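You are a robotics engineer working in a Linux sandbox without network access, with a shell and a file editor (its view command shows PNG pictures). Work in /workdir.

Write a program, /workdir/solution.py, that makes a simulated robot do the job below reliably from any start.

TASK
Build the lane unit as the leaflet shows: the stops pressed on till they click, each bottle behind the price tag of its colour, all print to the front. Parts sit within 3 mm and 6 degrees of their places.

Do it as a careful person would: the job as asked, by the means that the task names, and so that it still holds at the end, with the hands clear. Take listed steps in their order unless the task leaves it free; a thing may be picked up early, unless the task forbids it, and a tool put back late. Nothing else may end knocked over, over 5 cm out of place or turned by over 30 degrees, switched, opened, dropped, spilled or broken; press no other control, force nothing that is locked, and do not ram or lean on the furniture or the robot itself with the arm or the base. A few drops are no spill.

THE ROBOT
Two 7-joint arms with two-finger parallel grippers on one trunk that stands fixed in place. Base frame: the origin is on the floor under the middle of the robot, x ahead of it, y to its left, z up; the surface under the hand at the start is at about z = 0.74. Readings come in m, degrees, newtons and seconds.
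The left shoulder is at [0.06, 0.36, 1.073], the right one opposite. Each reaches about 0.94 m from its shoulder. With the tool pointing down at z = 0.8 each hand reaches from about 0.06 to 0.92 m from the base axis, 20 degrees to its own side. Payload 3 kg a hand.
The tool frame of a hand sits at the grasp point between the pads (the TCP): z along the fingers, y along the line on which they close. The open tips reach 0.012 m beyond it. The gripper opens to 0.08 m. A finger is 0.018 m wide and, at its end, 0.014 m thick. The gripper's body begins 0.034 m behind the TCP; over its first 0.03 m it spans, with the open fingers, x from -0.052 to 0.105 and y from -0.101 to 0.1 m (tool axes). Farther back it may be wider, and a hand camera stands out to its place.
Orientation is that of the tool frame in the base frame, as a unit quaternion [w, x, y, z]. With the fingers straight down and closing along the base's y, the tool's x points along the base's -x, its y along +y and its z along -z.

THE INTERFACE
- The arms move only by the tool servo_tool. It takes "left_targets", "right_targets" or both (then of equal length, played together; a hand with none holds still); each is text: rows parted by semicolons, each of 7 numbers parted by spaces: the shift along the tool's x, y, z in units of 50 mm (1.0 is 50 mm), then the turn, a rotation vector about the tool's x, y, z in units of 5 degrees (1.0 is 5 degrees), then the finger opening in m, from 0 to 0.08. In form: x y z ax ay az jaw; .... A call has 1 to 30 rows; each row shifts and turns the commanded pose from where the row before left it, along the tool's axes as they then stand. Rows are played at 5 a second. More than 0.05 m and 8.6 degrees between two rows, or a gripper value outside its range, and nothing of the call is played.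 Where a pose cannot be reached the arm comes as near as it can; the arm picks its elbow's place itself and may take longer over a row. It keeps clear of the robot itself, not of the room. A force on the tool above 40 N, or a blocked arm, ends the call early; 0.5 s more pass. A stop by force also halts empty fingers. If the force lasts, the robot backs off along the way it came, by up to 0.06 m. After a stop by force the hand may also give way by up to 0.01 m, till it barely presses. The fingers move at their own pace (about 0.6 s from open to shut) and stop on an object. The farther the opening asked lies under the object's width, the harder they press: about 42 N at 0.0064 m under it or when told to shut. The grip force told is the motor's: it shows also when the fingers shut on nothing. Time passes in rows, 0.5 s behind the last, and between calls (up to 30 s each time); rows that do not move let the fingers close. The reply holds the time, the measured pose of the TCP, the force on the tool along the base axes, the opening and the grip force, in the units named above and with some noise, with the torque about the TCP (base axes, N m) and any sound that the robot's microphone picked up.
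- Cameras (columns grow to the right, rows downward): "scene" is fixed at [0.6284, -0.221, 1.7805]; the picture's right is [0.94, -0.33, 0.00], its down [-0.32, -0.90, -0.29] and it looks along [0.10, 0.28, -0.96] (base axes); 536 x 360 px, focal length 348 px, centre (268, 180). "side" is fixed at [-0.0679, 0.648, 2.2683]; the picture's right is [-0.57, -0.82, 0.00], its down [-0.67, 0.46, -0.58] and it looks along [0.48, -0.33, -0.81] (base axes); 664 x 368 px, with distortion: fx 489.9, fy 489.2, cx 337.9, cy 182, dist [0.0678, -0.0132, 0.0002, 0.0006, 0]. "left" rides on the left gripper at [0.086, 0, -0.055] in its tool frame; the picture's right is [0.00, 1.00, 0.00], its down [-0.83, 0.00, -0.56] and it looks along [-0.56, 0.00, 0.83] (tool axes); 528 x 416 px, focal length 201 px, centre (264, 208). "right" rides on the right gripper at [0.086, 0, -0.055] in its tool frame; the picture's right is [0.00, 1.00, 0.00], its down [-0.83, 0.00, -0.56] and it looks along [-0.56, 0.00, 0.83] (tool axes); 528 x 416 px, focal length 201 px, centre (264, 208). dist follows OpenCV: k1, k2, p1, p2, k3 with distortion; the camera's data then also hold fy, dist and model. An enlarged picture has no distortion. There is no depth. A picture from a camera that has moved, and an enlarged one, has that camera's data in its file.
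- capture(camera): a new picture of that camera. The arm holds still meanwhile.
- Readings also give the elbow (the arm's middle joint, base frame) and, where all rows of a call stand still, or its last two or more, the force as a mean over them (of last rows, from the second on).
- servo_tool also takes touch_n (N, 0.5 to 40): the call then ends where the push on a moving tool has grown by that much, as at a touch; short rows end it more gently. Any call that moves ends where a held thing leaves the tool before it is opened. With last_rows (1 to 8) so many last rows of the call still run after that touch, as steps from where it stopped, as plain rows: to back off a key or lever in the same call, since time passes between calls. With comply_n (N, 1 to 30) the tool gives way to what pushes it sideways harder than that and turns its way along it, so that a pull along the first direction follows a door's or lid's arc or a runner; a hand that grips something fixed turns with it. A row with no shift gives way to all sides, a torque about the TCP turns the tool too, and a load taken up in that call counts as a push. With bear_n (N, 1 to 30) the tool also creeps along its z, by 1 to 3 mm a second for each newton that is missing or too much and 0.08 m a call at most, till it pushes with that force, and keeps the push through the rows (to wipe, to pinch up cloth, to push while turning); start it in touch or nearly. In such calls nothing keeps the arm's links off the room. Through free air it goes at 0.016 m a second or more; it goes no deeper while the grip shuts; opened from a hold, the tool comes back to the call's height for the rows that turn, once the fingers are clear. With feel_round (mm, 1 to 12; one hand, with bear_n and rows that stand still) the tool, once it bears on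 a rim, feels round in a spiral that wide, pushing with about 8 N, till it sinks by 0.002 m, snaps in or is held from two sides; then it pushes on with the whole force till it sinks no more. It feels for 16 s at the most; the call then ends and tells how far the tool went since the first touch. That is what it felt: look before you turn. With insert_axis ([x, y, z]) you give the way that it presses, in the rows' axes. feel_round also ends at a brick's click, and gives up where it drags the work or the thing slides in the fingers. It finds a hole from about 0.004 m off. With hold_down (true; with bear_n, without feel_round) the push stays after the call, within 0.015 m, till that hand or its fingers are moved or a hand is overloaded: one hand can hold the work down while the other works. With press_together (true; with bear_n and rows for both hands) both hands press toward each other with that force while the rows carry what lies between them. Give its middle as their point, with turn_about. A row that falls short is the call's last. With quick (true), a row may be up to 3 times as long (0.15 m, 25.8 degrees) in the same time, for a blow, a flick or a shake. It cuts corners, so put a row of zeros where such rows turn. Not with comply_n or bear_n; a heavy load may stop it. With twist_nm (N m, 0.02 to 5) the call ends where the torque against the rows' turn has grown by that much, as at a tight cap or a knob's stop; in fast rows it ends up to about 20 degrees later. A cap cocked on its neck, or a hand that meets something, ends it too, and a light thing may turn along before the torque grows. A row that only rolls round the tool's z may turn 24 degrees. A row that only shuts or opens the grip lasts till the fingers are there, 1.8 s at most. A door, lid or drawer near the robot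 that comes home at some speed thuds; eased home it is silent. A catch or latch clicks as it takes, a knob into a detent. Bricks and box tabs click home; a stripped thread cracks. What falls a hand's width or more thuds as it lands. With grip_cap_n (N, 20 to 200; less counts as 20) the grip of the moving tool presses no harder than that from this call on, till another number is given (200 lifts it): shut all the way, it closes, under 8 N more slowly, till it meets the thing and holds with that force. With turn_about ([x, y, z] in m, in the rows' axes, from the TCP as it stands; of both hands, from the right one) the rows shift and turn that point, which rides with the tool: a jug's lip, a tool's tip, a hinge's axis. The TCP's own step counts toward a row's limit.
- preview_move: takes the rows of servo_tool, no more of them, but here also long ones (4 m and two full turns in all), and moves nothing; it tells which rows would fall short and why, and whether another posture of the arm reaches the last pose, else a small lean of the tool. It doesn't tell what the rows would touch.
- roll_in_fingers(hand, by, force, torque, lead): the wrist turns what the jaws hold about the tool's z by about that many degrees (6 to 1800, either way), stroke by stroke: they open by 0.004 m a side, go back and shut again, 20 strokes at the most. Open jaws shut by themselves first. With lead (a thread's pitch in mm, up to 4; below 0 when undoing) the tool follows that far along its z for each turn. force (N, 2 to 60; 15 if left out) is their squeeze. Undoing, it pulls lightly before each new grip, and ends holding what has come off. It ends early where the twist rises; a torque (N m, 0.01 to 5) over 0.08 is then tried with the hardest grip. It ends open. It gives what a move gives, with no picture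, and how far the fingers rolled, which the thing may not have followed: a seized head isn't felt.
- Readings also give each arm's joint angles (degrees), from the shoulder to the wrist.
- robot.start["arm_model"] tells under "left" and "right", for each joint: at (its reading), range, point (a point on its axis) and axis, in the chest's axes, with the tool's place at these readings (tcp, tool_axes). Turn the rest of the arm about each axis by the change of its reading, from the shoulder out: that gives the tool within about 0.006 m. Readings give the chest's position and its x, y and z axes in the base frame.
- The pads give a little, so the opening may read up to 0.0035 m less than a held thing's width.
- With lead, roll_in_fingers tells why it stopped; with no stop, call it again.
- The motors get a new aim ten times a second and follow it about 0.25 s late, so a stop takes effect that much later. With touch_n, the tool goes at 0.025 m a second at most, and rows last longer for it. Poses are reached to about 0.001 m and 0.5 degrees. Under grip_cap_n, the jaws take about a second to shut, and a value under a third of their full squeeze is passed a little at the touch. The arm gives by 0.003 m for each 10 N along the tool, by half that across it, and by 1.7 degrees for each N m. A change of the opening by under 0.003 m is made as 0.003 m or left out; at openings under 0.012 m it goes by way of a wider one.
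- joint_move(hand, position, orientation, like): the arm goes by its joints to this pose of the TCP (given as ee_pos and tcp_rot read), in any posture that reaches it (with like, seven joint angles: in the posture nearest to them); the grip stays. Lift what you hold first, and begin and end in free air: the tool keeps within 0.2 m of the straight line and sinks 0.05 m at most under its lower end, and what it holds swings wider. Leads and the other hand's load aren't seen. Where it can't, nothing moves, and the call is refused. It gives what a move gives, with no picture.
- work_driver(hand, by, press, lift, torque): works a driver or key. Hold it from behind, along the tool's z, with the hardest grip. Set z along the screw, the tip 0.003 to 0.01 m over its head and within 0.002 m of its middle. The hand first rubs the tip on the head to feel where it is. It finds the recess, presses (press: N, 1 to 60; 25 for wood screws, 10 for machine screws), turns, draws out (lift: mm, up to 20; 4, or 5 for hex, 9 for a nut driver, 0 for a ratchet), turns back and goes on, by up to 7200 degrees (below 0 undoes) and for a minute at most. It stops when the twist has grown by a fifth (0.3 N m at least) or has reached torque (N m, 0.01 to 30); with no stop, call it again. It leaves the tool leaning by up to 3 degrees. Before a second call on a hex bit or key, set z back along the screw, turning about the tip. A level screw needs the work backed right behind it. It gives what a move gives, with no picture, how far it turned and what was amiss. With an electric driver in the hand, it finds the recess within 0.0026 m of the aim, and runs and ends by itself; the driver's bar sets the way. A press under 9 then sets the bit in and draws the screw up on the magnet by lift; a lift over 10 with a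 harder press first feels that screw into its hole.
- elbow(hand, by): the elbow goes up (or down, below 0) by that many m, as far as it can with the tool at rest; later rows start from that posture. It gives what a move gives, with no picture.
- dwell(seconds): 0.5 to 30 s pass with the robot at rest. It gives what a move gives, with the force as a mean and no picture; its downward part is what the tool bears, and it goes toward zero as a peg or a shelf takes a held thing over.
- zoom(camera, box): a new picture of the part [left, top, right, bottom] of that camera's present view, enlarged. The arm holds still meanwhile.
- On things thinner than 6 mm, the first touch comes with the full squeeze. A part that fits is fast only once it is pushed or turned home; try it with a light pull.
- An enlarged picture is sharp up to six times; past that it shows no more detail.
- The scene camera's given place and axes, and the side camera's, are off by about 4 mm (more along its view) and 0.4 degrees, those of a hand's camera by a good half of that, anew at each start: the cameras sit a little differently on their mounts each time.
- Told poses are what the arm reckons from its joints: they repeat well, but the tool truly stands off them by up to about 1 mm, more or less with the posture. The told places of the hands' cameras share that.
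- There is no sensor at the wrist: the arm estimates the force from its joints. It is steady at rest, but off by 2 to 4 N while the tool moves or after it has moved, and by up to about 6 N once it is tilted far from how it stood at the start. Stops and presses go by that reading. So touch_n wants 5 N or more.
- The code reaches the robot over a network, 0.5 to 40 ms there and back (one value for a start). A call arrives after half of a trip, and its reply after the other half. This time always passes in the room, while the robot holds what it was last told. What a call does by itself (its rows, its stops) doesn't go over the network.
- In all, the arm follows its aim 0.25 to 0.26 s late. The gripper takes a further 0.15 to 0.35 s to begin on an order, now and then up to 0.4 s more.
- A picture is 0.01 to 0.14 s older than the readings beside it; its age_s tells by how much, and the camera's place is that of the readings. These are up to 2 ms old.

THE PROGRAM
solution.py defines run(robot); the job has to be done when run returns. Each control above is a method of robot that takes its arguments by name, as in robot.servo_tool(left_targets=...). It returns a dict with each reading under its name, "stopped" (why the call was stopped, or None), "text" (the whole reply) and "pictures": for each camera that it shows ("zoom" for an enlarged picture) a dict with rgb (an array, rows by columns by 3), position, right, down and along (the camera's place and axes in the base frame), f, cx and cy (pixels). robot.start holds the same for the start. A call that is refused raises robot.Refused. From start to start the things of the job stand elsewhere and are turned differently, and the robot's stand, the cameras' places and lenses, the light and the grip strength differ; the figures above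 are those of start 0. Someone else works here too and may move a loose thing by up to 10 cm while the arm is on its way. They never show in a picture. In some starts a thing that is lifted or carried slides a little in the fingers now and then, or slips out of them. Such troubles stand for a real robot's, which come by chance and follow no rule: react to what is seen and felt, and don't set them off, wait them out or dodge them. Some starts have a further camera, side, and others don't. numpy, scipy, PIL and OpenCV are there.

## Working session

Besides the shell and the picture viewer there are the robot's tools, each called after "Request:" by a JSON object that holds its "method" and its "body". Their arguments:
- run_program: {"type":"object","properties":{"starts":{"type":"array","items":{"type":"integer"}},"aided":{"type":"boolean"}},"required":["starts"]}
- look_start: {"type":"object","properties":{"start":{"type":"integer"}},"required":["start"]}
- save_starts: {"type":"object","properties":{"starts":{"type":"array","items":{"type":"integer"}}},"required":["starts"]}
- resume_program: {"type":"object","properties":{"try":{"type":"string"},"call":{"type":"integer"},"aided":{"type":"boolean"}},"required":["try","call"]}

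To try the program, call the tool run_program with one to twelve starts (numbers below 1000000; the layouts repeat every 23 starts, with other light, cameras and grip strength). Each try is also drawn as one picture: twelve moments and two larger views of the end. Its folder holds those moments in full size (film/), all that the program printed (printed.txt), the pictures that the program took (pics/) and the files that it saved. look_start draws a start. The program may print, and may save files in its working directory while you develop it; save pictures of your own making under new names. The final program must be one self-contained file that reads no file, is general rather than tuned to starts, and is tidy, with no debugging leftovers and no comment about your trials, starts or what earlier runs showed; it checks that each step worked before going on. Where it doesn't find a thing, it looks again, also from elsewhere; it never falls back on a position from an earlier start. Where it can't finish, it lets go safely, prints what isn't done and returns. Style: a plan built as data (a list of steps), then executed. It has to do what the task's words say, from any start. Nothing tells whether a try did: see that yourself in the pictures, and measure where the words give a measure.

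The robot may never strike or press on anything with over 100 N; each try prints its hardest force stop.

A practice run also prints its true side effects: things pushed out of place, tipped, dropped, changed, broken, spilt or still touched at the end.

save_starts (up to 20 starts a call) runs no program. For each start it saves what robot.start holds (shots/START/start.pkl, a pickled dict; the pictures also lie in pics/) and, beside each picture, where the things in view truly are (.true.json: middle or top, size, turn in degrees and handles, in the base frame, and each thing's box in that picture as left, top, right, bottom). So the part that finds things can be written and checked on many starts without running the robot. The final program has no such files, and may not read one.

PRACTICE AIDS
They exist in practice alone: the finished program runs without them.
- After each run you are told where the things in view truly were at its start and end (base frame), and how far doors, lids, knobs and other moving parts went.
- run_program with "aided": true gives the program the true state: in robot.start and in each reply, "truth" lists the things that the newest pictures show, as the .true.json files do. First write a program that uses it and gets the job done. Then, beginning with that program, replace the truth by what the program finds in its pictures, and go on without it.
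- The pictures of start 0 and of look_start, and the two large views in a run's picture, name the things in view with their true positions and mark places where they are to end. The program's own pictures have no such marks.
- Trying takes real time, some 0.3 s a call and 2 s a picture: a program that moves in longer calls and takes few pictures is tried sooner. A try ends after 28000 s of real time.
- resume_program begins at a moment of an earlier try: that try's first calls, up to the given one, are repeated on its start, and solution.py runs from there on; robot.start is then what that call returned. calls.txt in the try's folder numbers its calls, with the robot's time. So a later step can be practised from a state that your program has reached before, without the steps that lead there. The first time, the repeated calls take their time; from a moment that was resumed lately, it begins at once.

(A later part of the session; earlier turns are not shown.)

Request:
{"method": "run_program", "body": {"starts": [1,3,5,6,10,12,13,15,16,19]}}

```text
start 1: the program ran to its end; ended at 3109 s after 2078 calls; force stops 0; side effects: none; picture: runs/029_start1/film.png
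truly, at the start (base frame, m): lane divider middle [0.665, 0.338, 0.77], turned -90.0 degrees; lane divider middle [0.665, 0.293, 0.77], turned -90.0 degrees; lane divider middle [0.665, 0.247, 0.77], turned -90.0 degrees; lane divider middle [0.665, 0.202, 0.77], turned -90.0 degrees; front fence middle [0.802, 0.28, 0.764], turned -90.0 degrees; back board middle [0.868, 0.28, 0.821], turned -90.0 degrees; price tag middle [0.745, -0.36, 0.763], turned -90.0 degrees; small shampoo bottle middle [0.801, -0.177, 0.791], turned -70.0 degrees; price tag middle [0.745, -0.21, 0.763], turned -90.0 degrees; small conditioner bottle middle [0.836, -0.321, 0.791], turned -87.0 degrees; price tag middle [0.745, -0.285, 0.763], turned -90.0 degrees; small conditioner bottle middle [0.855, -0.252, 0.791], turned -101.0 degrees; lane stop middle [0.638, -0.158, 0.755], turned -119.0 degrees; lane stop middle [0.628, -0.285, 0.77], turned -66.0 degrees; lane stop middle [0.592, -0.345, 0.77], turned -46.0 degrees; lane unit base middle [0.765, 0.0, 0.755], turned -90.0 degrees
truly, at the end (base frame, m): lane divider middle [0.778, 0.028, 0.778], turned -91.0 degrees; lane divider middle [0.778, 0.084, 0.778], turned -91.0 degrees; lane divider middle [0.776, -0.026, 0.778], turned -91.0 degrees; lane divider middle [0.776, -0.084, 0.778], turned -91.0 degrees; front fence middle [0.721, 0.001, 0.772], turned -91.0 degrees; back board middle [0.83, 0.0, 0.829], turned -91.0 degrees; price tag middle [0.698, 0.057, 0.771], turned -91.0 degrees; small shampoo bottle middle [0.744, 0.056, 0.805], turned -90.0 degrees; price tag middle [0.697, 0.001, 0.771], turned -90.0 degrees; small conditioner bottle middle [0.742, 0.001, 0.805], turned -91.0 degrees; price tag middle [0.696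, -0.055, 0.771], turned -90.0 degrees; small conditioner bottle middle [0.743, -0.054, 0.805], turned -93.0 degrees; lane stop middle [0.773, 0.0, 0.784], turned -92.0 degrees; lane stop middle [0.772, -0.056, 0.784], turned -91.0 degrees; lane stop middle [0.773, 0.056, 0.784], turned -91.0 degrees
middle stop: dropped on purpose
middle stop: dropped on purpose
left divider: dropped on purpose
middle right divider: dropped on purpose
left divider: dropped on purpose
middle right divider: the part cannot be brought to its place
left divider: dropped on purpose
orange tag: dropped on purpose
yellow tag: dropped on purpose
green bottle: dropped on purpose
orange bottle: dropped on purpose
yellow bottle: dropped on purpose
yellow bottle: the part is nowhere to be seen
yellow bottle: the part is nowhere to be seen
yellow bottle: the part is nowhere to be seen
back board: dropped on purpose
Not done: middle right divider, front fence, yellow bottle.

start 3: the program ran to its end; ended at 1847 s after 1213 calls; force stops 1, the hardest at 40 N; side effects: none; picture: runs/029_start3/film.png
truly, at the start (base frame, m): lane divider middle [0.665, 0.437, 0.77], turned -90.0 degrees; lane divider middle [0.665, 0.392, 0.77], turned -90.0 degrees; lane divider middle [0.665, 0.347, 0.77], turned -90.0 degrees; lane divider middle [0.665, 0.302, 0.77], turned -90.0 degrees; front fence middle [0.802, 0.38, 0.764], turned -90.0 degrees; back board middle [0.868, 0.38, 0.821], turned -90.0 degrees; price tag middle [0.745, -0.26, 0.763], turned -90.0 degrees; small shampoo bottle middle [0.871, -0.19, 0.791], turned -72.0 degrees; price tag middle [0.745, -0.11, 0.763], turned -90.0 degrees; small conditioner bottle middle [0.843, -0.301, 0.791], turned -110.0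 degrees; price tag middle [0.745, -0.185, 0.763], turned -90.0 degrees; small conditioner bottle middle [0.824, -0.082, 0.791], turned 0.0 degrees; lane stop middle [0.644, -0.012, 0.77], turned -81.0 degrees; lane stop middle [0.577, -0.103, 0.77], turned -99.0 degrees; lane stop middle [0.621, -0.296, 0.77], turned -86.0 degrees; lane unit base middle [0.765, 0.1, 0.755], turned -90.0 degrees
truly, at the end (base frame, m): lane divider middle [0.778, 0.016, 0.778], turned -90.0 degrees; lane divider middle [0.777, 0.124, 0.783], turned -91.0 degrees; lane divider middle [0.778, 0.13, 0.778], turned -90.0 degrees; lane divider middle [0.779, 0.184, 0.778], turned -90.0 degrees; front fence middle [0.724, 0.1, 0.772], turned -90.0 degrees; back board middle [0.832, 0.1, 0.829], turned -90.0 degrees; price tag middle [0.698, 0.156, 0.771], turned -90.0 degrees; small shampoo bottle middle [0.746, 0.154, 0.805], turned -89.0 degrees; price tag middle [0.698, 0.1, 0.771], turned -90.0 degrees; small conditioner bottle middle [0.744, 0.099, 0.805], turned -88.0 degrees; price tag middle [0.698, 0.043, 0.771], turned -90.0 degrees; small conditioner bottle middle [0.744, 0.043, 0.805], turned -90.0 degrees; lane stop middle [0.774, 0.156, 0.784], turned -89.0 degrees; lane stop middle [0.774, 0.044, 0.784], turned -89.0 degrees; lane stop middle [0.774, 0.1, 0.784], turned -91.0 degrees
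middle stop: dropped on purpose
left divider: dropped on purpose
middle right divider: dropped on purpose
right divider: the fingers do not get hold of the part
middle right divider: no grasp suits the part
right divider: dropped on purpose
middle right divider: no grasp suits the part
middle right divider: no grasp suits the part
middle right divider: no grasp suits the part
orange tag: dropped on purpose
green tag: dropped on purpose
orange bottle: dropped on purpose
green bottle: dropped on purpose
yellow bottle: dropped on purpose
back board: dropped on purpose
Not done: middle left divider.

start 5: the program ran to its end; ended at 1968 s after 1277 calls; force stops 1, the hardest at 40 N; side effects: none; picture: runs/029_start5/film.png
truly, at the start (base frame, m): lane divider middle [0.665, 0.387, 0.77], turned -90.0 degrees; lane divider middle [0.665, 0.342, 0.77], turned -90.0 degrees; lane divider middle [0.665, 0.297, 0.77], turned -90.0 degrees; lane divider middle [0.665, 0.252, 0.77], turned -90.0 degrees; front fence middle [0.802, 0.33, 0.764], turned -90.0 degrees; back board middle [0.868, 0.33, 0.821], turned -90.0 degrees; price tag middle [0.745, -0.31, 0.763], turned -90.0 degrees; small shampoo bottle middle [0.797, -0.238, 0.791], turned -72.0 degrees; price tag middle [0.745, -0.16, 0.763], turned -90.0 degrees; small conditioner bottle middle [0.867, -0.284, 0.791], turned -126.0 degrees; price tag middle [0.745, -0.235, 0.763], turned -90.0 degrees; small conditioner bottle middle [0.823, -0.147, 0.791], turned -55.0 degrees; lane stop middle [0.615, -0.031, 0.755], turned -95.0 degrees; lane stop middle [0.635, -0.192, 0.755], turned 154.0 degrees; lane stop middle [0.583, -0.273, 0.77], turned -77.0 degrees
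truly, at the end (base frame, m): lane divider middle [0.778, 0.079, 0.778], turned -90.0 degrees; lane divider middle [0.778, 0.134, 0.778], turned -90.0 degrees; lane divider middle [0.777, -0.034, 0.778], turned -90.0 degrees; lane divider middle [0.777, 0.019, 0.778], turned -90.0 degrees; front fence middle [0.723, 0.049, 0.772], turned -90.0 degrees; back board middle [0.831, 0.049, 0.829], turned -90.0 degrees; price tag middle [0.698, 0.106, 0.771], turned -90.0 degrees; small shampoo bottle middle [0.744, 0.106, 0.805], turned -90.0 degrees; price tag middle [0.697, 0.05, 0.771], turned -90.0 degrees; small conditioner bottle middle [0.742, 0.05, 0.805], turned -91.0 degrees; price tag middle [0.696, -0.006, 0.771], turned -90.0 degrees; small conditioner bottle middle [0.742, -0.006, 0.805], turned -91.0 degrees; lane stop middle [0.585, 0.097, 0.747], turned 55.0 degrees; lane stop middle [0.772, -0.007, 0.784], turned -91.0 degrees; lane stop middle [0.804, -0.137, 0.756], turned -174.0 degrees
right stop: dropped on purpose
left stop: no grasp suits the part
middle stop: no grasp suits the part
left stop: dropped on purpose
middle stop: no grasp suits the part
right stop: no grasp suits the part
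left stop: dropped on purpose
middle stop: the part slipped out of the fingers
left stop: no grasp suits the part
middle stop: no grasp suits the part
left stop: no grasp suits the part
middle stop: no grasp suits the part
right divider: dropped on purpose
green tag: dropped on purpose
yellow tag: dropped on purpose
front fence: dropped on purpose
orange bottle: dropped on purpose
back board: dropped on purpose
Not done: middle left divider, middle right divider.

start 6: the program ran to its end; ended at 1413 s after 985 calls; force stops 0; side effects: none; picture: runs/029_start6/film.png
truly, at the start (base frame, m): lane divider middle [0.665, 0.287, 0.77], turned -90.0 degrees; lane divider middle [0.665, 0.242, 0.77], turned -90.0 degrees; lane divider middle [0.665, 0.197, 0.77], turned -90.0 degrees; lane divider middle [0.665, 0.152, 0.77], turned -90.0 degrees; front fence middle [0.802, 0.23, 0.764], turned -90.0 degrees; back board middle [0.868, 0.23, 0.821], turned -90.0 degrees; price tag middle [0.745, -0.41, 0.763], turned -90.0 degrees; small shampoo bottle middle [0.955, -0.316, 0.791], turned -59.0 degrees; price tag middle [0.745, -0.26, 0.763], turned -90.0 degrees; small conditioner bottle middle [0.791, -0.467, 0.791], turned -123.0 degrees; price tag middle [0.745, -0.335, 0.763], turned -90.0 degrees; small conditioner bottle middle [0.947, -0.23, 0.791], turned -79.0 degrees; lane stop middle [0.631, -0.188, 0.755], turned 160.0 degrees; lane stop middle [0.609, -0.29, 0.77], turned -64.0 degrees; lane stop middle [0.655, -0.398, 0.77], turned -60.0 degrees
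truly, at the end (base frame, m): lane divider middle [0.778, -0.134, 0.778], turned -90.0 degrees; lane divider middle [0.778, 0.034, 0.778], turned -90.0 degrees; lane divider middle [0.778, -0.022, 0.778], turned -90.0 degrees; lane divider middle [0.778, -0.078, 0.778], turned -90.0 degrees; front fence middle [0.725, -0.05, 0.772], turned -90.0 degrees; back board middle [0.832, -0.05, 0.829], turned -90.0 degrees; price tag middle [0.698, 0.006, 0.771], turned -89.0 degrees; small shampoo bottle middle [0.744, 0.006, 0.805], turned -91.0 degrees; price tag middle [0.698, -0.05, 0.771], turned -90.0 degrees; small conditioner bottle middle [0.744, -0.049, 0.805], turned -90.0 degrees; price tag middle [0.698, -0.106, 0.771], turned -90.0 degrees; small conditioner bottle middle [0.744, -0.106, 0.805], turned -90.0 degrees; lane stop middle [0.774, -0.05, 0.784], turned -90.0 degrees; lane stop middle [0.774, -0.106, 0.784], turned -90.0 degrees; lane stop middle [0.773, 0.006, 0.784], turned -90.0 degrees
middle stop: dropped on purpose
middle left divider: dropped on purpose
right divider: dropped on purpose
orange tag: dropped on purpose
green tag: dropped on purpose
yellow tag: dropped on purpose
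front fence: dropped on purpose
green bottle: dropped on purpose
orange bottle: dropped on purpose
Not done: front fence.

start 10: the program ran to its end; ended at 1205 s after 847 calls; force stops 0; side effects: none; picture: runs/029_start10/film.png
truly, at the start (base frame, m): lane divider middle [0.665, 0.388, 0.77], turned -90.0 degrees; lane divider middle [0.665, 0.343, 0.77], turned -90.0 degrees; lane divider middle [0.665, 0.297, 0.77], turned -90.0 degrees; lane divider middle [0.665, 0.252, 0.77], turned -90.0 degrees; front fence middle [0.802, 0.33, 0.764], turned -90.0 degrees; back board middle [0.868, 0.33, 0.821], turned -90.0 degrees; price tag middle [0.745, -0.31, 0.763], turned -90.0 degrees; small shampoo bottle middle [0.818, -0.265, 0.791], turned -45.0 degrees; price tag middle [0.745, -0.16, 0.763], turned -90.0 degrees; small conditioner bottle middle [0.905, -0.341, 0.791], turned 142.0 degrees; price tag middle [0.745, -0.235, 0.763], turned -90.0 degrees; small conditioner bottle middle [0.817, -0.117, 0.791], turned 11.0 degrees; lane stop middle [0.605, -0.038, 0.77], turned -42.0 degrees; lane stop middle [0.659, -0.116, 0.77], turned -115.0 degrees; lane stop middle [0.599, -0.193, 0.77], turned -51.0 degrees; lane unit base middle [0.765, 0.05, 0.755], turned -90.0 degrees
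truly, at the end (base frame, m): lane divider middle [0.778, 0.022, 0.778], turned -90.0 degrees; lane divider middle [0.778, 0.134, 0.778], turned -90.0 degrees; lane divider middle [0.777, 0.078, 0.778], turned -90.0 degrees; lane divider middle [0.778, -0.034, 0.778], turned -90.0 degrees; front fence middle [0.724, 0.05, 0.772], turned -90.0 degrees; back board middle [0.832, 0.051, 0.829], turned -90.0 degrees; price tag middle [0.697, 0.106, 0.771], turned -90.0 degrees; small shampoo bottle middle [0.744, 0.106, 0.805], turned -91.0 degrees; price tag middle [0.698, 0.05, 0.771], turned -90.0 degrees; small conditioner bottle middle [0.744, 0.05, 0.805], turned -90.0 degrees; price tag middle [0.698, -0.006, 0.771], turned -90.0 degrees; small conditioner bottle middle [0.744, -0.006, 0.805], turned -90.0 degrees; lane stop middle [0.773, -0.006, 0.784], turned -90.0 degrees; lane stop middle [0.773, 0.106, 0.784], turned -89.0 degrees; lane stop middle [0.773, 0.05, 0.784], turned -90.0 degrees
middle left divider: dropped on purpose
middle left divider: dropped on purpose
front fence: dropped on purpose
orange bottle: dropped on purpose
yellow bottle: dropped on purpose
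back board: dropped on purpose
The lane unit is built.

start 12: the program ran to its end; ended at 1219 s after 839 calls; force stops 0; side effects: none; picture: runs/029_start12/film.png
truly, at the start (base frame, m): lane divider middle [0.665, 0.337, 0.77], turned -90.0 degrees; lane divider middle [0.665, 0.292, 0.77], turned -90.0 degrees; lane divider middle [0.665, 0.247, 0.77], turned -90.0 degrees; lane divider middle [0.665, 0.202, 0.77], turned -90.0 degrees; front fence middle [0.802, 0.28, 0.764], turned -90.0 degrees; back board middle [0.868, 0.28, 0.821], turned -90.0 degrees; price tag middle [0.745, -0.36, 0.763], turned -90.0 degrees; small shampoo bottle middle [0.843, -0.3, 0.791], turned -97.0 degrees; price tag middle [0.745, -0.21, 0.763], turned -90.0 degrees; small conditioner bottle middle [0.93, -0.38, 0.791], turned -120.0 degrees; price tag middle [0.745, -0.285, 0.763], turned -90.0 degrees; small conditioner bottle middle [0.859, -0.187, 0.791], turned 82.0 degrees; lane stop middle [0.667, -0.178, 0.77], turned -57.0 degrees; lane stop middle [0.65, -0.251, 0.77], turned -84.0 degrees; lane stop middle [0.64, -0.345, 0.755], turned -146.0 degrees; lane unit base middle [0.765, 0.0, 0.755], turned -90.0 degrees
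truly, at the end (base frame, m): lane divider middle [0.778, 0.028, 0.778], turned -90.0 degrees; lane divider middle [0.778, 0.084, 0.778], turned -90.0 degrees; lane divider middle [0.778, -0.084, 0.778], turned -90.0 degrees; lane divider middle [0.778, -0.028, 0.778], turned -90.0 degrees; front fence middle [0.724, 0.0, 0.772], turned -90.0 degrees; back board middle [0.832, -0.001, 0.829], turned -90.0 degrees; price tag middle [0.698, 0.055, 0.771], turned -90.0 degrees; small shampoo bottle middle [0.744, 0.056, 0.805], turned -90.0 degrees; price tag middle [0.698, -0.001, 0.771], turned -90.0 degrees; small conditioner bottle middle [0.745, 0.001, 0.805], turned -92.0 degrees; price tag middle [0.698, -0.056, 0.771], turned -90.0 degrees; small conditioner bottle middle [0.744, -0.055, 0.805], turned -91.0 degrees; lane stop middle [0.774, 0.0, 0.784], turned -90.0 degrees; lane stop middle [0.774, -0.056, 0.784], turned -90.0 degrees; lane stop middle [0.774, 0.056, 0.784], turned -91.0 degrees
left divider: dropped on purpose
left divider: dropped on purpose
orange tag: dropped on purpose
green tag: dropped on purpose
front fence: dropped on purpose
green bottle: dropped on purpose
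yellow bottle: dropped on purpose
The lane unit is built.

start 13: the program ran to its end; ended at 2379 s after 1647 calls; force stops 1, the hardest at 40 N; side effects: none; picture: runs/029_start13/film.png
truly, at the start (base frame, m): lane divider middle [0.665, 0.388, 0.77], turned -90.0 degrees; lane divider middle [0.665, 0.343, 0.77], turned -90.0 degrees; lane divider middle [0.665, 0.297, 0.77], turned -90.0 degrees; lane divider middle [0.665, 0.252, 0.77], turned -90.0 degrees; front fence middle [0.802, 0.33, 0.764], turned -90.0 degrees; back board middle [0.868, 0.33, 0.821], turned -90.0 degrees; price tag middle [0.745, -0.31, 0.763], turned -90.0 degrees; small shampoo bottle middle [0.935, -0.203, 0.791], turned -65.0 degrees; price tag middle [0.745, -0.16, 0.763], turned -90.0 degrees; small conditioner bottle middle [0.808, -0.306, 0.791], turned -132.0 degrees; price tag middle [0.745, -0.235, 0.763], turned -90.0 degrees; small conditioner bottle middle [0.832, -0.106, 0.791], turned -115.0 degrees; lane stop middle [0.603, -0.082, 0.755], turned -43.0 degrees; lane stop middle [0.629, -0.211, 0.77], turned -100.0 degrees; lane stop middle [0.634, -0.313, 0.755], turned -170.0 degrees; lane unit base middle [0.765, 0.05, 0.755], turned -90.0 degrees
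truly, at the end (base frame, m): lane divider middle [0.776, 0.016, 0.778], turned -92.0 degrees; lane divider middle [0.778, 0.128, 0.778], turned -91.0 degrees; lane divider middle [0.774, -0.041, 0.778], turned -91.0 degrees; lane divider middle [0.777, 0.072, 0.778], turned -92.0 degrees; front fence middle [0.722, 0.044, 0.772], turned -91.0 degrees; back board middle [0.83, 0.043, 0.829], turned -91.0 degrees; price tag middle [0.697, 0.102, 0.771], turned -91.0 degrees; small shampoo bottle middle [0.743, 0.101, 0.805], turned -92.0 degrees; price tag middle [0.696, 0.046, 0.771], turned -91.0 degrees; small conditioner bottle middle [0.743, 0.046, 0.805], turned -92.0 degrees; price tag middle [0.695, -0.011, 0.771], turned -91.0 degrees; small conditioner bottle middle [0.741, -0.013, 0.805], turned -92.0 degrees; lane stop middle [0.77, -0.012, 0.784], turned -91.0 degrees; lane stop middle [0.773, 0.1, 0.784], turned -91.0 degrees; lane stop middle [0.772, 0.044, 0.784], turned -91.0 degrees
right stop: dropped on purpose
middle stop: dropped on purpose
middle stop: the part slipped out of the fingers
right stop: the part does not go into its place
middle stop: dropped on purpose
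right stop: the part slipped out of the fingers
middle left divider: the part slipped out of the fingers
middle right divider: dropped on purpose
right divider: dropped on purpose
middle right divider: dropped on purpose
green tag: the part slipped out of the fingers
green tag: dropped on purpose
yellow tag: dropped on purpose
front fence: dropped on purpose
back board: dropped on purpose
The lane unit is built.

start 15: the program ran to its end; ended at 1718 s after 1193 calls; force stops 0; side effects: none; picture: runs/029_start15/film.png
truly, at the start (base frame, m): lane divider middle [0.665, 0.337, 0.77], turned -90.0 degrees; lane divider middle [0.665, 0.292, 0.77], turned -90.0 degrees; lane divider middle [0.665, 0.247, 0.77], turned -90.0 degrees; lane divider middle [0.665, 0.202, 0.77], turned -90.0 degrees; front fence middle [0.802, 0.28, 0.764], turned -90.0 degrees; back board middle [0.868, 0.28, 0.821], turned -90.0 degrees; price tag middle [0.745, -0.36, 0.763], turned -90.0 degrees; small shampoo bottle middle [0.931, -0.266, 0.791], turned -69.0 degrees; price tag middle [0.745, -0.21, 0.763], turned -90.0 degrees; small conditioner bottle middle [0.955, -0.354, 0.791], turned -52.0 degrees; price tag middle [0.745, -0.285, 0.763], turned -90.0 degrees; small conditioner bottle middle [0.814, -0.226, 0.791], turned -85.0 degrees; lane stop middle [0.616, -0.161, 0.77], turned -94.0 degrees; lane stop middle [0.679, -0.225, 0.77], turned -63.0 degrees; lane stop middle [0.598, -0.241, 0.755], turned -148.0 degrees; lane unit base middle [0.765, 0.0, 0.755], turned -90.0 degrees
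truly, at the end (base frame, m): lane divider middle [0.778, 0.027, 0.778], turned -90.0 degrees; lane divider middle [0.778, -0.028, 0.778], turned -90.0 degrees; lane divider middle [0.779, 0.084, 0.778], turned -90.0 degrees; lane divider middle [0.778, -0.084, 0.778], turned -90.0 degrees; front fence middle [0.723, -0.001, 0.772], turned -90.0 degrees; back board middle [0.832, 0.0, 0.829], turned -90.0 degrees; price tag middle [0.698, 0.056, 0.771], turned -90.0 degrees; small shampoo bottle middle [0.744, 0.057, 0.805], turned -90.0 degrees; price tag middle [0.698, 0.0, 0.771], turned -90.0 degrees; small conditioner bottle middle [0.743, 0.0, 0.805], turned -90.0 degrees; price tag middle [0.698, -0.057, 0.771], turned -90.0 degrees; small conditioner bottle middle [0.744, -0.056, 0.805], turned -90.0 degrees; lane stop middle [0.774, -0.056, 0.784], turned -90.0 degrees; lane stop middle [0.774, 0.056, 0.784], turned -90.0 degrees; lane stop middle [0.774, 0.0, 0.784], turned -90.0 degrees
right stop: dropped on purpose
middle stop: dropped on purpose
middle stop: dropped on purpose
middle stop: no grasp suits the part
left divider: dropped on purpose
middle right divider: dropped on purpose
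left divider: dropped on purpose
left divider: dropped on purpose
left divider: the fingers do not get hold of the part
green tag: dropped on purpose
yellow tag: dropped on purpose
front fence: dropped on purpose
green bottle: dropped on purpose
yellow bottle: dropped on purpose
back board: dropped on purpose
front fence: no grasp suits the part
Not done: front fence.

start 16: the program ran to its end; ended at 1788 s after 1248 calls; force stops 1, the hardest at 40 N; side effects: none; picture: runs/029_start16/film.png
truly, at the start (base frame, m): lane divider middle [0.665, 0.388, 0.77], turned -90.0 degrees; lane divider middle [0.665, 0.343, 0.77], turned -90.0 degrees; lane divider middle [0.665, 0.297, 0.77], turned -90.0 degrees; lane divider middle [0.665, 0.252, 0.77], turned -90.0 degrees; front fence middle [0.802, 0.33, 0.764], turned -90.0 degrees; back board middle [0.868, 0.33, 0.821], turned -90.0 degrees; price tag middle [0.745, -0.31, 0.763], turned -90.0 degrees; small shampoo bottle middle [0.84, -0.218, 0.791], turned -110.0 degrees; price tag middle [0.745, -0.16, 0.763], turned -90.0 degrees; small conditioner bottle middle [0.865, -0.285, 0.791], turned -114.0 degrees; price tag middle [0.745, -0.235, 0.763], turned -90.0 degrees; small conditioner bottle middle [0.83, -0.093, 0.791], turned -82.0 degrees; lane stop middle [0.651, -0.119, 0.755], turned -69.0 degrees; lane stop middle [0.608, -0.19, 0.77], turned -93.0 degrees; lane stop middle [0.646, -0.336, 0.755], turned 118.0 degrees; lane unit base middle [0.765, 0.05, 0.755], turned -90.0 degrees
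truly, at the end (base frame, m): lane divider middle [0.777, 0.134, 0.778], turned -90.0 degrees; lane divider middle [0.778, 0.078, 0.778], turned -90.0 degrees; lane divider middle [0.778, -0.034, 0.778], turned -90.0 degrees; lane divider middle [0.778, 0.022, 0.778], turned -90.0 degrees; front fence middle [0.724, 0.05, 0.772], turned -90.0 degrees; back board middle [0.832, 0.05, 0.829], turned -90.0 degrees; price tag middle [0.697, 0.106, 0.771], turned -90.0 degrees; small shampoo bottle middle [0.745, 0.105, 0.805], turned -90.0 degrees; price tag middle [0.698, 0.05, 0.771], turned -89.0 degrees; small conditioner bottle middle [0.745, 0.049, 0.805], turned -90.0 degrees; price tag middle [0.698, -0.006, 0.771], turned -90.0 degrees; small conditioner bottle middle [0.743, -0.006, 0.805], turned -90.0 degrees; lane stop middle [0.773, 0.05, 0.784], turned -90.0 degrees; lane stop middle [0.773, -0.006, 0.784], turned -90.0 degrees; lane stop middle [0.773, 0.106, 0.784], turned -89.0 degrees
left stop: dropped on purpose
left stop: dropped on purpose
left divider: dropped on purpose
orange tag: dropped on purpose
orange tag: the fingers do not get hold of the part
green tag: dropped on purpose
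front fence: dropped on purpose
orange bottle: dropped on purpose
yellow bottle: dropped on purpose
back board: dropped on purpose
The lane unit is built.

start 19: the program ran to its end; ended at 1383 s after 1067 calls; force stops 0; side effects: none; picture: runs/029_start19/film.png
truly, at the start (base frame, m): lane divider middle [0.665, 0.437, 0.77], turned -90.0 degrees; lane divider middle [0.665, 0.392, 0.77], turned -90.0 degrees; lane divider middle [0.665, 0.347, 0.77], turned -90.0 degrees; lane divider middle [0.665, 0.302, 0.77], turned -90.0 degrees; front fence middle [0.802, 0.38, 0.764], turned -90.0 degrees; back board middle [0.868, 0.38, 0.821], turned -90.0 degrees; price tag middle [0.745, -0.26, 0.763], turned -90.0 degrees; small shampoo bottle middle [0.951, -0.171, 0.791], turned -96.0 degrees; price tag middle [0.745, -0.11, 0.763], turned -90.0 degrees; small conditioner bottle middle [0.828, -0.304, 0.791], turned -148.0 degrees; price tag middle [0.745, -0.185, 0.763], turned -90.0 degrees; small conditioner bottle middle [0.886, -0.137, 0.791], turned -66.0 degrees; lane stop middle [0.601, -0.009, 0.77], turned -74.0 degrees; lane stop middle [0.663, -0.157, 0.77], turned -104.0 degrees; lane stop middle [0.618, -0.28, 0.755], turned -35.0 degrees; lane unit base middle [0.765, 0.1, 0.755], turned -90.0 degrees
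truly, at the end (base frame, m): lane divider middle [0.778, 0.016, 0.778], turned -90.0 degrees; lane divider middle [0.778, 0.072, 0.778], turned -90.0 degrees; lane divider middle [0.778, 0.128, 0.778], turned -90.0 degrees; lane divider middle [0.778, 0.184, 0.778], turned -90.0 degrees; front fence middle [0.724, 0.1, 0.772], turned -90.0 degrees; back board middle [0.832, 0.099, 0.829], turned -90.0 degrees; price tag middle [0.698, 0.155, 0.771], turned -90.0 degrees; small shampoo bottle middle [0.744, 0.157, 0.805], turned -92.0 degrees; price tag middle [0.698, 0.1, 0.771], turned -90.0 degrees; small conditioner bottle middle [0.745, 0.1, 0.805], turned -90.0 degrees; price tag middle [0.698, 0.044, 0.771], turned -90.0 degrees; small conditioner bottle middle [0.744, 0.043, 0.805], turned -91.0 degrees; lane stop middle [0.774, 0.1, 0.784], turned -89.0 degrees; lane stop middle [0.774, 0.044, 0.784], turned -90.0 degrees; lane stop middle [0.774, 0.156, 0.784], turned -90.0 degrees
left stop: dropped on purpose
right stop: dropped on purpose
left stop: the left hand has no clear way
left stop: the left hand has no clear way
left divider: dropped on purpose
left divider: dropped on purpose
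green tag: dropped on purpose
front fence: dropped on purpose
The lane unit is built.
```

```bash
cd /workdir; ls; wc -l src/*; dev/sum 029 | cut -c1-220 | head -150
```

```text
dev
pics
runs
shots
solution.py
src
start0
   202 src/a_geom.py
   202 src/b_parts.py
   275 src/c_vision.py
   249 src/d_scene.py
   196 src/e_arm.py
   404 src/f_plan.py
   450 src/g_cell.py
    74 src/h_steps.py
  2052 total
## 029_start1 [2078] END 3440s t=3109 :: Not done: middle right divider, front fence, yellow bottle.
    middle stop 326s | [52] TROUBLE dropped on purpose
    middle stop 459s | [132] TROUBLE dropped on purpose
    left divider 592s | [207] TROUBLE dropped on purpose
    middle right divider | [275] TROUBLE dropped on purpose
    left divider 829s | [351] TROUBLE dropped on purpose
    middle right divider | [631] TROUBLE the part cannot be brought to its place
    left divider 1312s | [687] TROUBLE dropped on purpose
    orange tag 1647s | [864] TROUBLE dropped on purpose
    yellow tag 1846s | [989] TROUBLE dropped on purpose
    green bottle 2049s | [1119] TROUBLE dropped on purpose
    orange bottle 2130s | [1182] TROUBLE dropped on purpose
    yellow bottle 2192s | [1234] TROUBLE dropped on purpose
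    yellow bottle 2209s | [1335] TROUBLE the part is nowhere to be seen
    yellow bottle 2342s | [1410] TROUBLE the part is nowhere to be seen
    yellow bottle 2444s | [1584] TROUBLE the part is nowhere to be seen
    back board 2777s | [1677] TROUBLE dropped on purpose
    feel_round x3
## 029_start10 [847] END 1608s t=1205 :: The lane unit is built.
    middle left divider | [154] TROUBLE dropped on purpose
    middle left divider | [235] TROUBLE dropped on purpose
    front fence 900s | [418] TROUBLE dropped on purpose
    orange bottle 1056s | [509] TROUBLE dropped on purpose
    yellow bottle 1166s | [578] TROUBLE dropped on purpose
    back board 1225s | [625] TROUBLE dropped on purpose
    feel_round x2
## 029_start12 [839] END 1548s t=1219 :: The lane unit is built.
    left divider 441s | [132] TROUBLE dropped on purpose
    left divider 725s | [297] TROUBLE dropped on purpose
    orange tag 780s | [327] TROUBLE dropped on purpose
    green tag 880s | [400] TROUBLE dropped on purpose
    front fence 1107s | [564] TROUBLE dropped on purpose
    green bottle 1228s | [634] TROUBLE dropped on purpose
    yellow bottle 1339s | [734] TROUBLE dropped on purpose
    feel_round x1
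## 029_start13 [1647] END 2807s t=2379 :: The lane unit is built.
    right stop 288s | [28] TROUBLE dropped on purpose
    middle stop 370s | [83] TROUBLE dropped on purpose
    middle stop 392s | [126] TROUBLE the part slipped out of the fingers
    right stop 460s | [284] TROUBLE the part does not go into its place
    middle stop 825s | [306] TROUBLE dropped on purpose
    right stop 849s | [330] TROUBLE the part slipped out of the fingers
    middle left divider | [466] TROUBLE the part slipped out of the fingers
    middle right divider | [708] TROUBLE dropped on purpose
    right divider 1444s | [736] TROUBLE dropped on purpose
    middle right divider | [784] TROUBLE dropped on purpose
    green tag 1935s | [1045] TROUBLE the part slipped out of the fingers
    green tag 1949s | [1067] TROUBLE dropped on purpose
    yellow tag 1978s | [1099] TROUBLE dropped on purpose
    front fence 2238s | [1268] TROUBLE dropped on purpose
    back board 2458s | [1423] TROUBLE dropped on purpose
    feel_round x10
## 029_start15 [1193] END 2069s t=1717 :: Not done: front fence.
    right stop 293s | [28] TROUBLE dropped on purpose
    middle stop 384s | [81] TROUBLE dropped on purpose
    middle stop 484s | [170] TROUBLE dropped on purpose
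    middle stop 538s | [194] TROUBLE no grasp suits the part
    left divider 748s | [289] TROUBLE dropped on purpose
    middle right divider | [348] TROUBLE dropped on purpose
    left divider 928s | [406] TROUBLE dropped on purpose
    left divider 1012s | [483] TROUBLE dropped on purpose
    left divider 1035s | [518] TROUBLE the fingers do not get hold of the part
    green tag 1238s | [637] TROUBLE dropped on purpose
    yellow tag 1296s | [686] TROUBLE dropped on purpose
    front fence 1404s | [758] TROUBLE dropped on purpose
    green bottle 1558s | [865] TROUBLE dropped on purpose
    yellow bottle 1659s | [946] TROUBLE dropped on purpose
    back board 1720s | [987] TROUBLE dropped on purpose
    front fence 2001s | [1155] TROUBLE no grasp suits the part
## 029_start16 [1248] END 2184s t=1788 :: The lane unit is built.
    left stop 333s | [56] TROUBLE dropped on purpose
    left stop 454s | [134] TROUBLE dropped on purpose
    left divider 629s | [238] TROUBLE dropped on purpose
    orange tag 993s | [479] TROUBLE dropped on purpose
    orange tag 1012s | [516] TROUBLE the fingers do not get hold of the part
    green tag 1081s | [531] TROUBLE dropped on purpose
    front fence 1333s | [717] TROUBLE dropped on purpose
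    orange bottle 1461s | [792] TROUBLE dropped on purpose
    yellow bottle 1584s | [891] TROUBLE dropped on purpose
    back board 1657s | [940] TROUBLE dropped on purpose
    feel_round x2
## 029_start19 [1067] END 1849s t=1382 :: The lane unit is built.
    left stop 298s | [28] TROUBLE dropped on purpose
    right stop 420s | [106] TROUBLE dropped on purpose
    left stop 597s | [232] TROUBLE the left hand has no clear way
    left stop 628s | [281] TROUBLE the left hand has no clear way
    left divider 757s | [372] TROUBLE dropped on purpose
    left divider 1025s | [546] TROUBLE dropped on purpose
    green tag 1288s | [712] TROUBLE dropped on purpose
    front fence 1455s | [829] TROUBLE dropped on purpose
    feel_round x2
## 029_start3 [1213] END 2153s t=1846 :: Not done: middle left divider.
    middle stop 378s | [87] TROUBLE dropped on purpose
    left divider 452s | [133] TROUBLE dropped on purpose
    middle right divider | [301] TROUBLE dropped on purpose
    right divider 766s | [334] TROUBLE the fingers do not get hold of the part
    middle right divider | [371] TROUBLE no grasp suits the part
    right divider 939s | [432] TROUBLE dropped on purpose
    middle right divider | [571] TROUBLE no grasp suits the part
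    middle right divider | [580] TROUBLE no grasp suits the part
    middle right divider | [589] TROUBLE no grasp suits the part
    middle right divider | [589] TROUBLE GIVEN UP divider/white None
    orange tag 1217s | [601] TROUBLE dropped on purpose
    green tag 1274s | [644] TROUBLE dropped on purpose
    orange bottle 1456s | [775] TROUBLE dropped on purpose
    green bottle 1510s | [816] TROUBLE dropped on purpose
    yellow bottle 1553s | [850] TROUBLE dropped on purpose
    back board 1642s | [915] TROUBLE dropped on purpose
    feel_round x1
## 029_start5 [1277] END 2360s t=1968 :: Not done: middle left divider, middle right divider.
    right stop 293s | [28] TROUBLE dropped on purpose
    left stop 323s | [52] TROUBLE no grasp suits the part
    middle stop 369s | [74] TROUBLE no grasp suits the part
    left stop 417s | [110] TROUBLE dropped on purpose
    middle stop 484s | [168] TROUBLE no grasp suits the part
    right stop 621s | [224] TROUBLE no grasp suits the part
    left stop 719s | [281] TROUBLE dropped on purpose
    middle stop 817s | [323] TROUBLE the part slipped out of the fingers
    left stop 1018s | [402] TROUBLE no grasp suits the part
    middle stop 1019s | [470] TROUBLE no grasp suits the part
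    left stop 1141s | [490] TROUBLE no grasp suits the part
    left stop 1141s | [490] TROUBLE GIVEN UP stop/black None
    middle stop 1171s | [490] TROUBLE no grasp suits the part
    middle stop 1171s | [490] TROUBLE GIVEN UP stop/black None
    right divider 1293s | [602] TROUBLE dropped on purpose
    green tag 1516s | [731] TROUBLE dropped on purpose
    yellow tag 1673s | [832] TROUBLE dropped on purpose
    front fence 1736s | [883] TROUBLE dropped on purpose
    orange bottle 1861s | [951] TROUBLE dropped on purpose
    back board 2011s | [1071] TROUBLE dropped on purpose
    feel_round x3
## 029_start6 [985] END 1773s t=1412 :: Not done: front fence.
    middle stop 366s | [85] TROUBLE dropped on purpose
    middle left divider | [188] TROUBLE dropped on purpose
    right divider 694s | [278] TROUBLE dropped on purpose
    orange tag 848s | [380] TROUBLE dropped on purpose
    green tag 925s | [437] TROUBLE dropped on purpose
    yellow tag 989s | [485] TROUBLE dropped on purpose
    front fence 1153s | [599] TROUBLE dropped on purpose
    green bottle 1299s | [725] TROUBLE dropped on purpose
    orange bottle 1484s | [831] TROUBLE dropped on purpose
```

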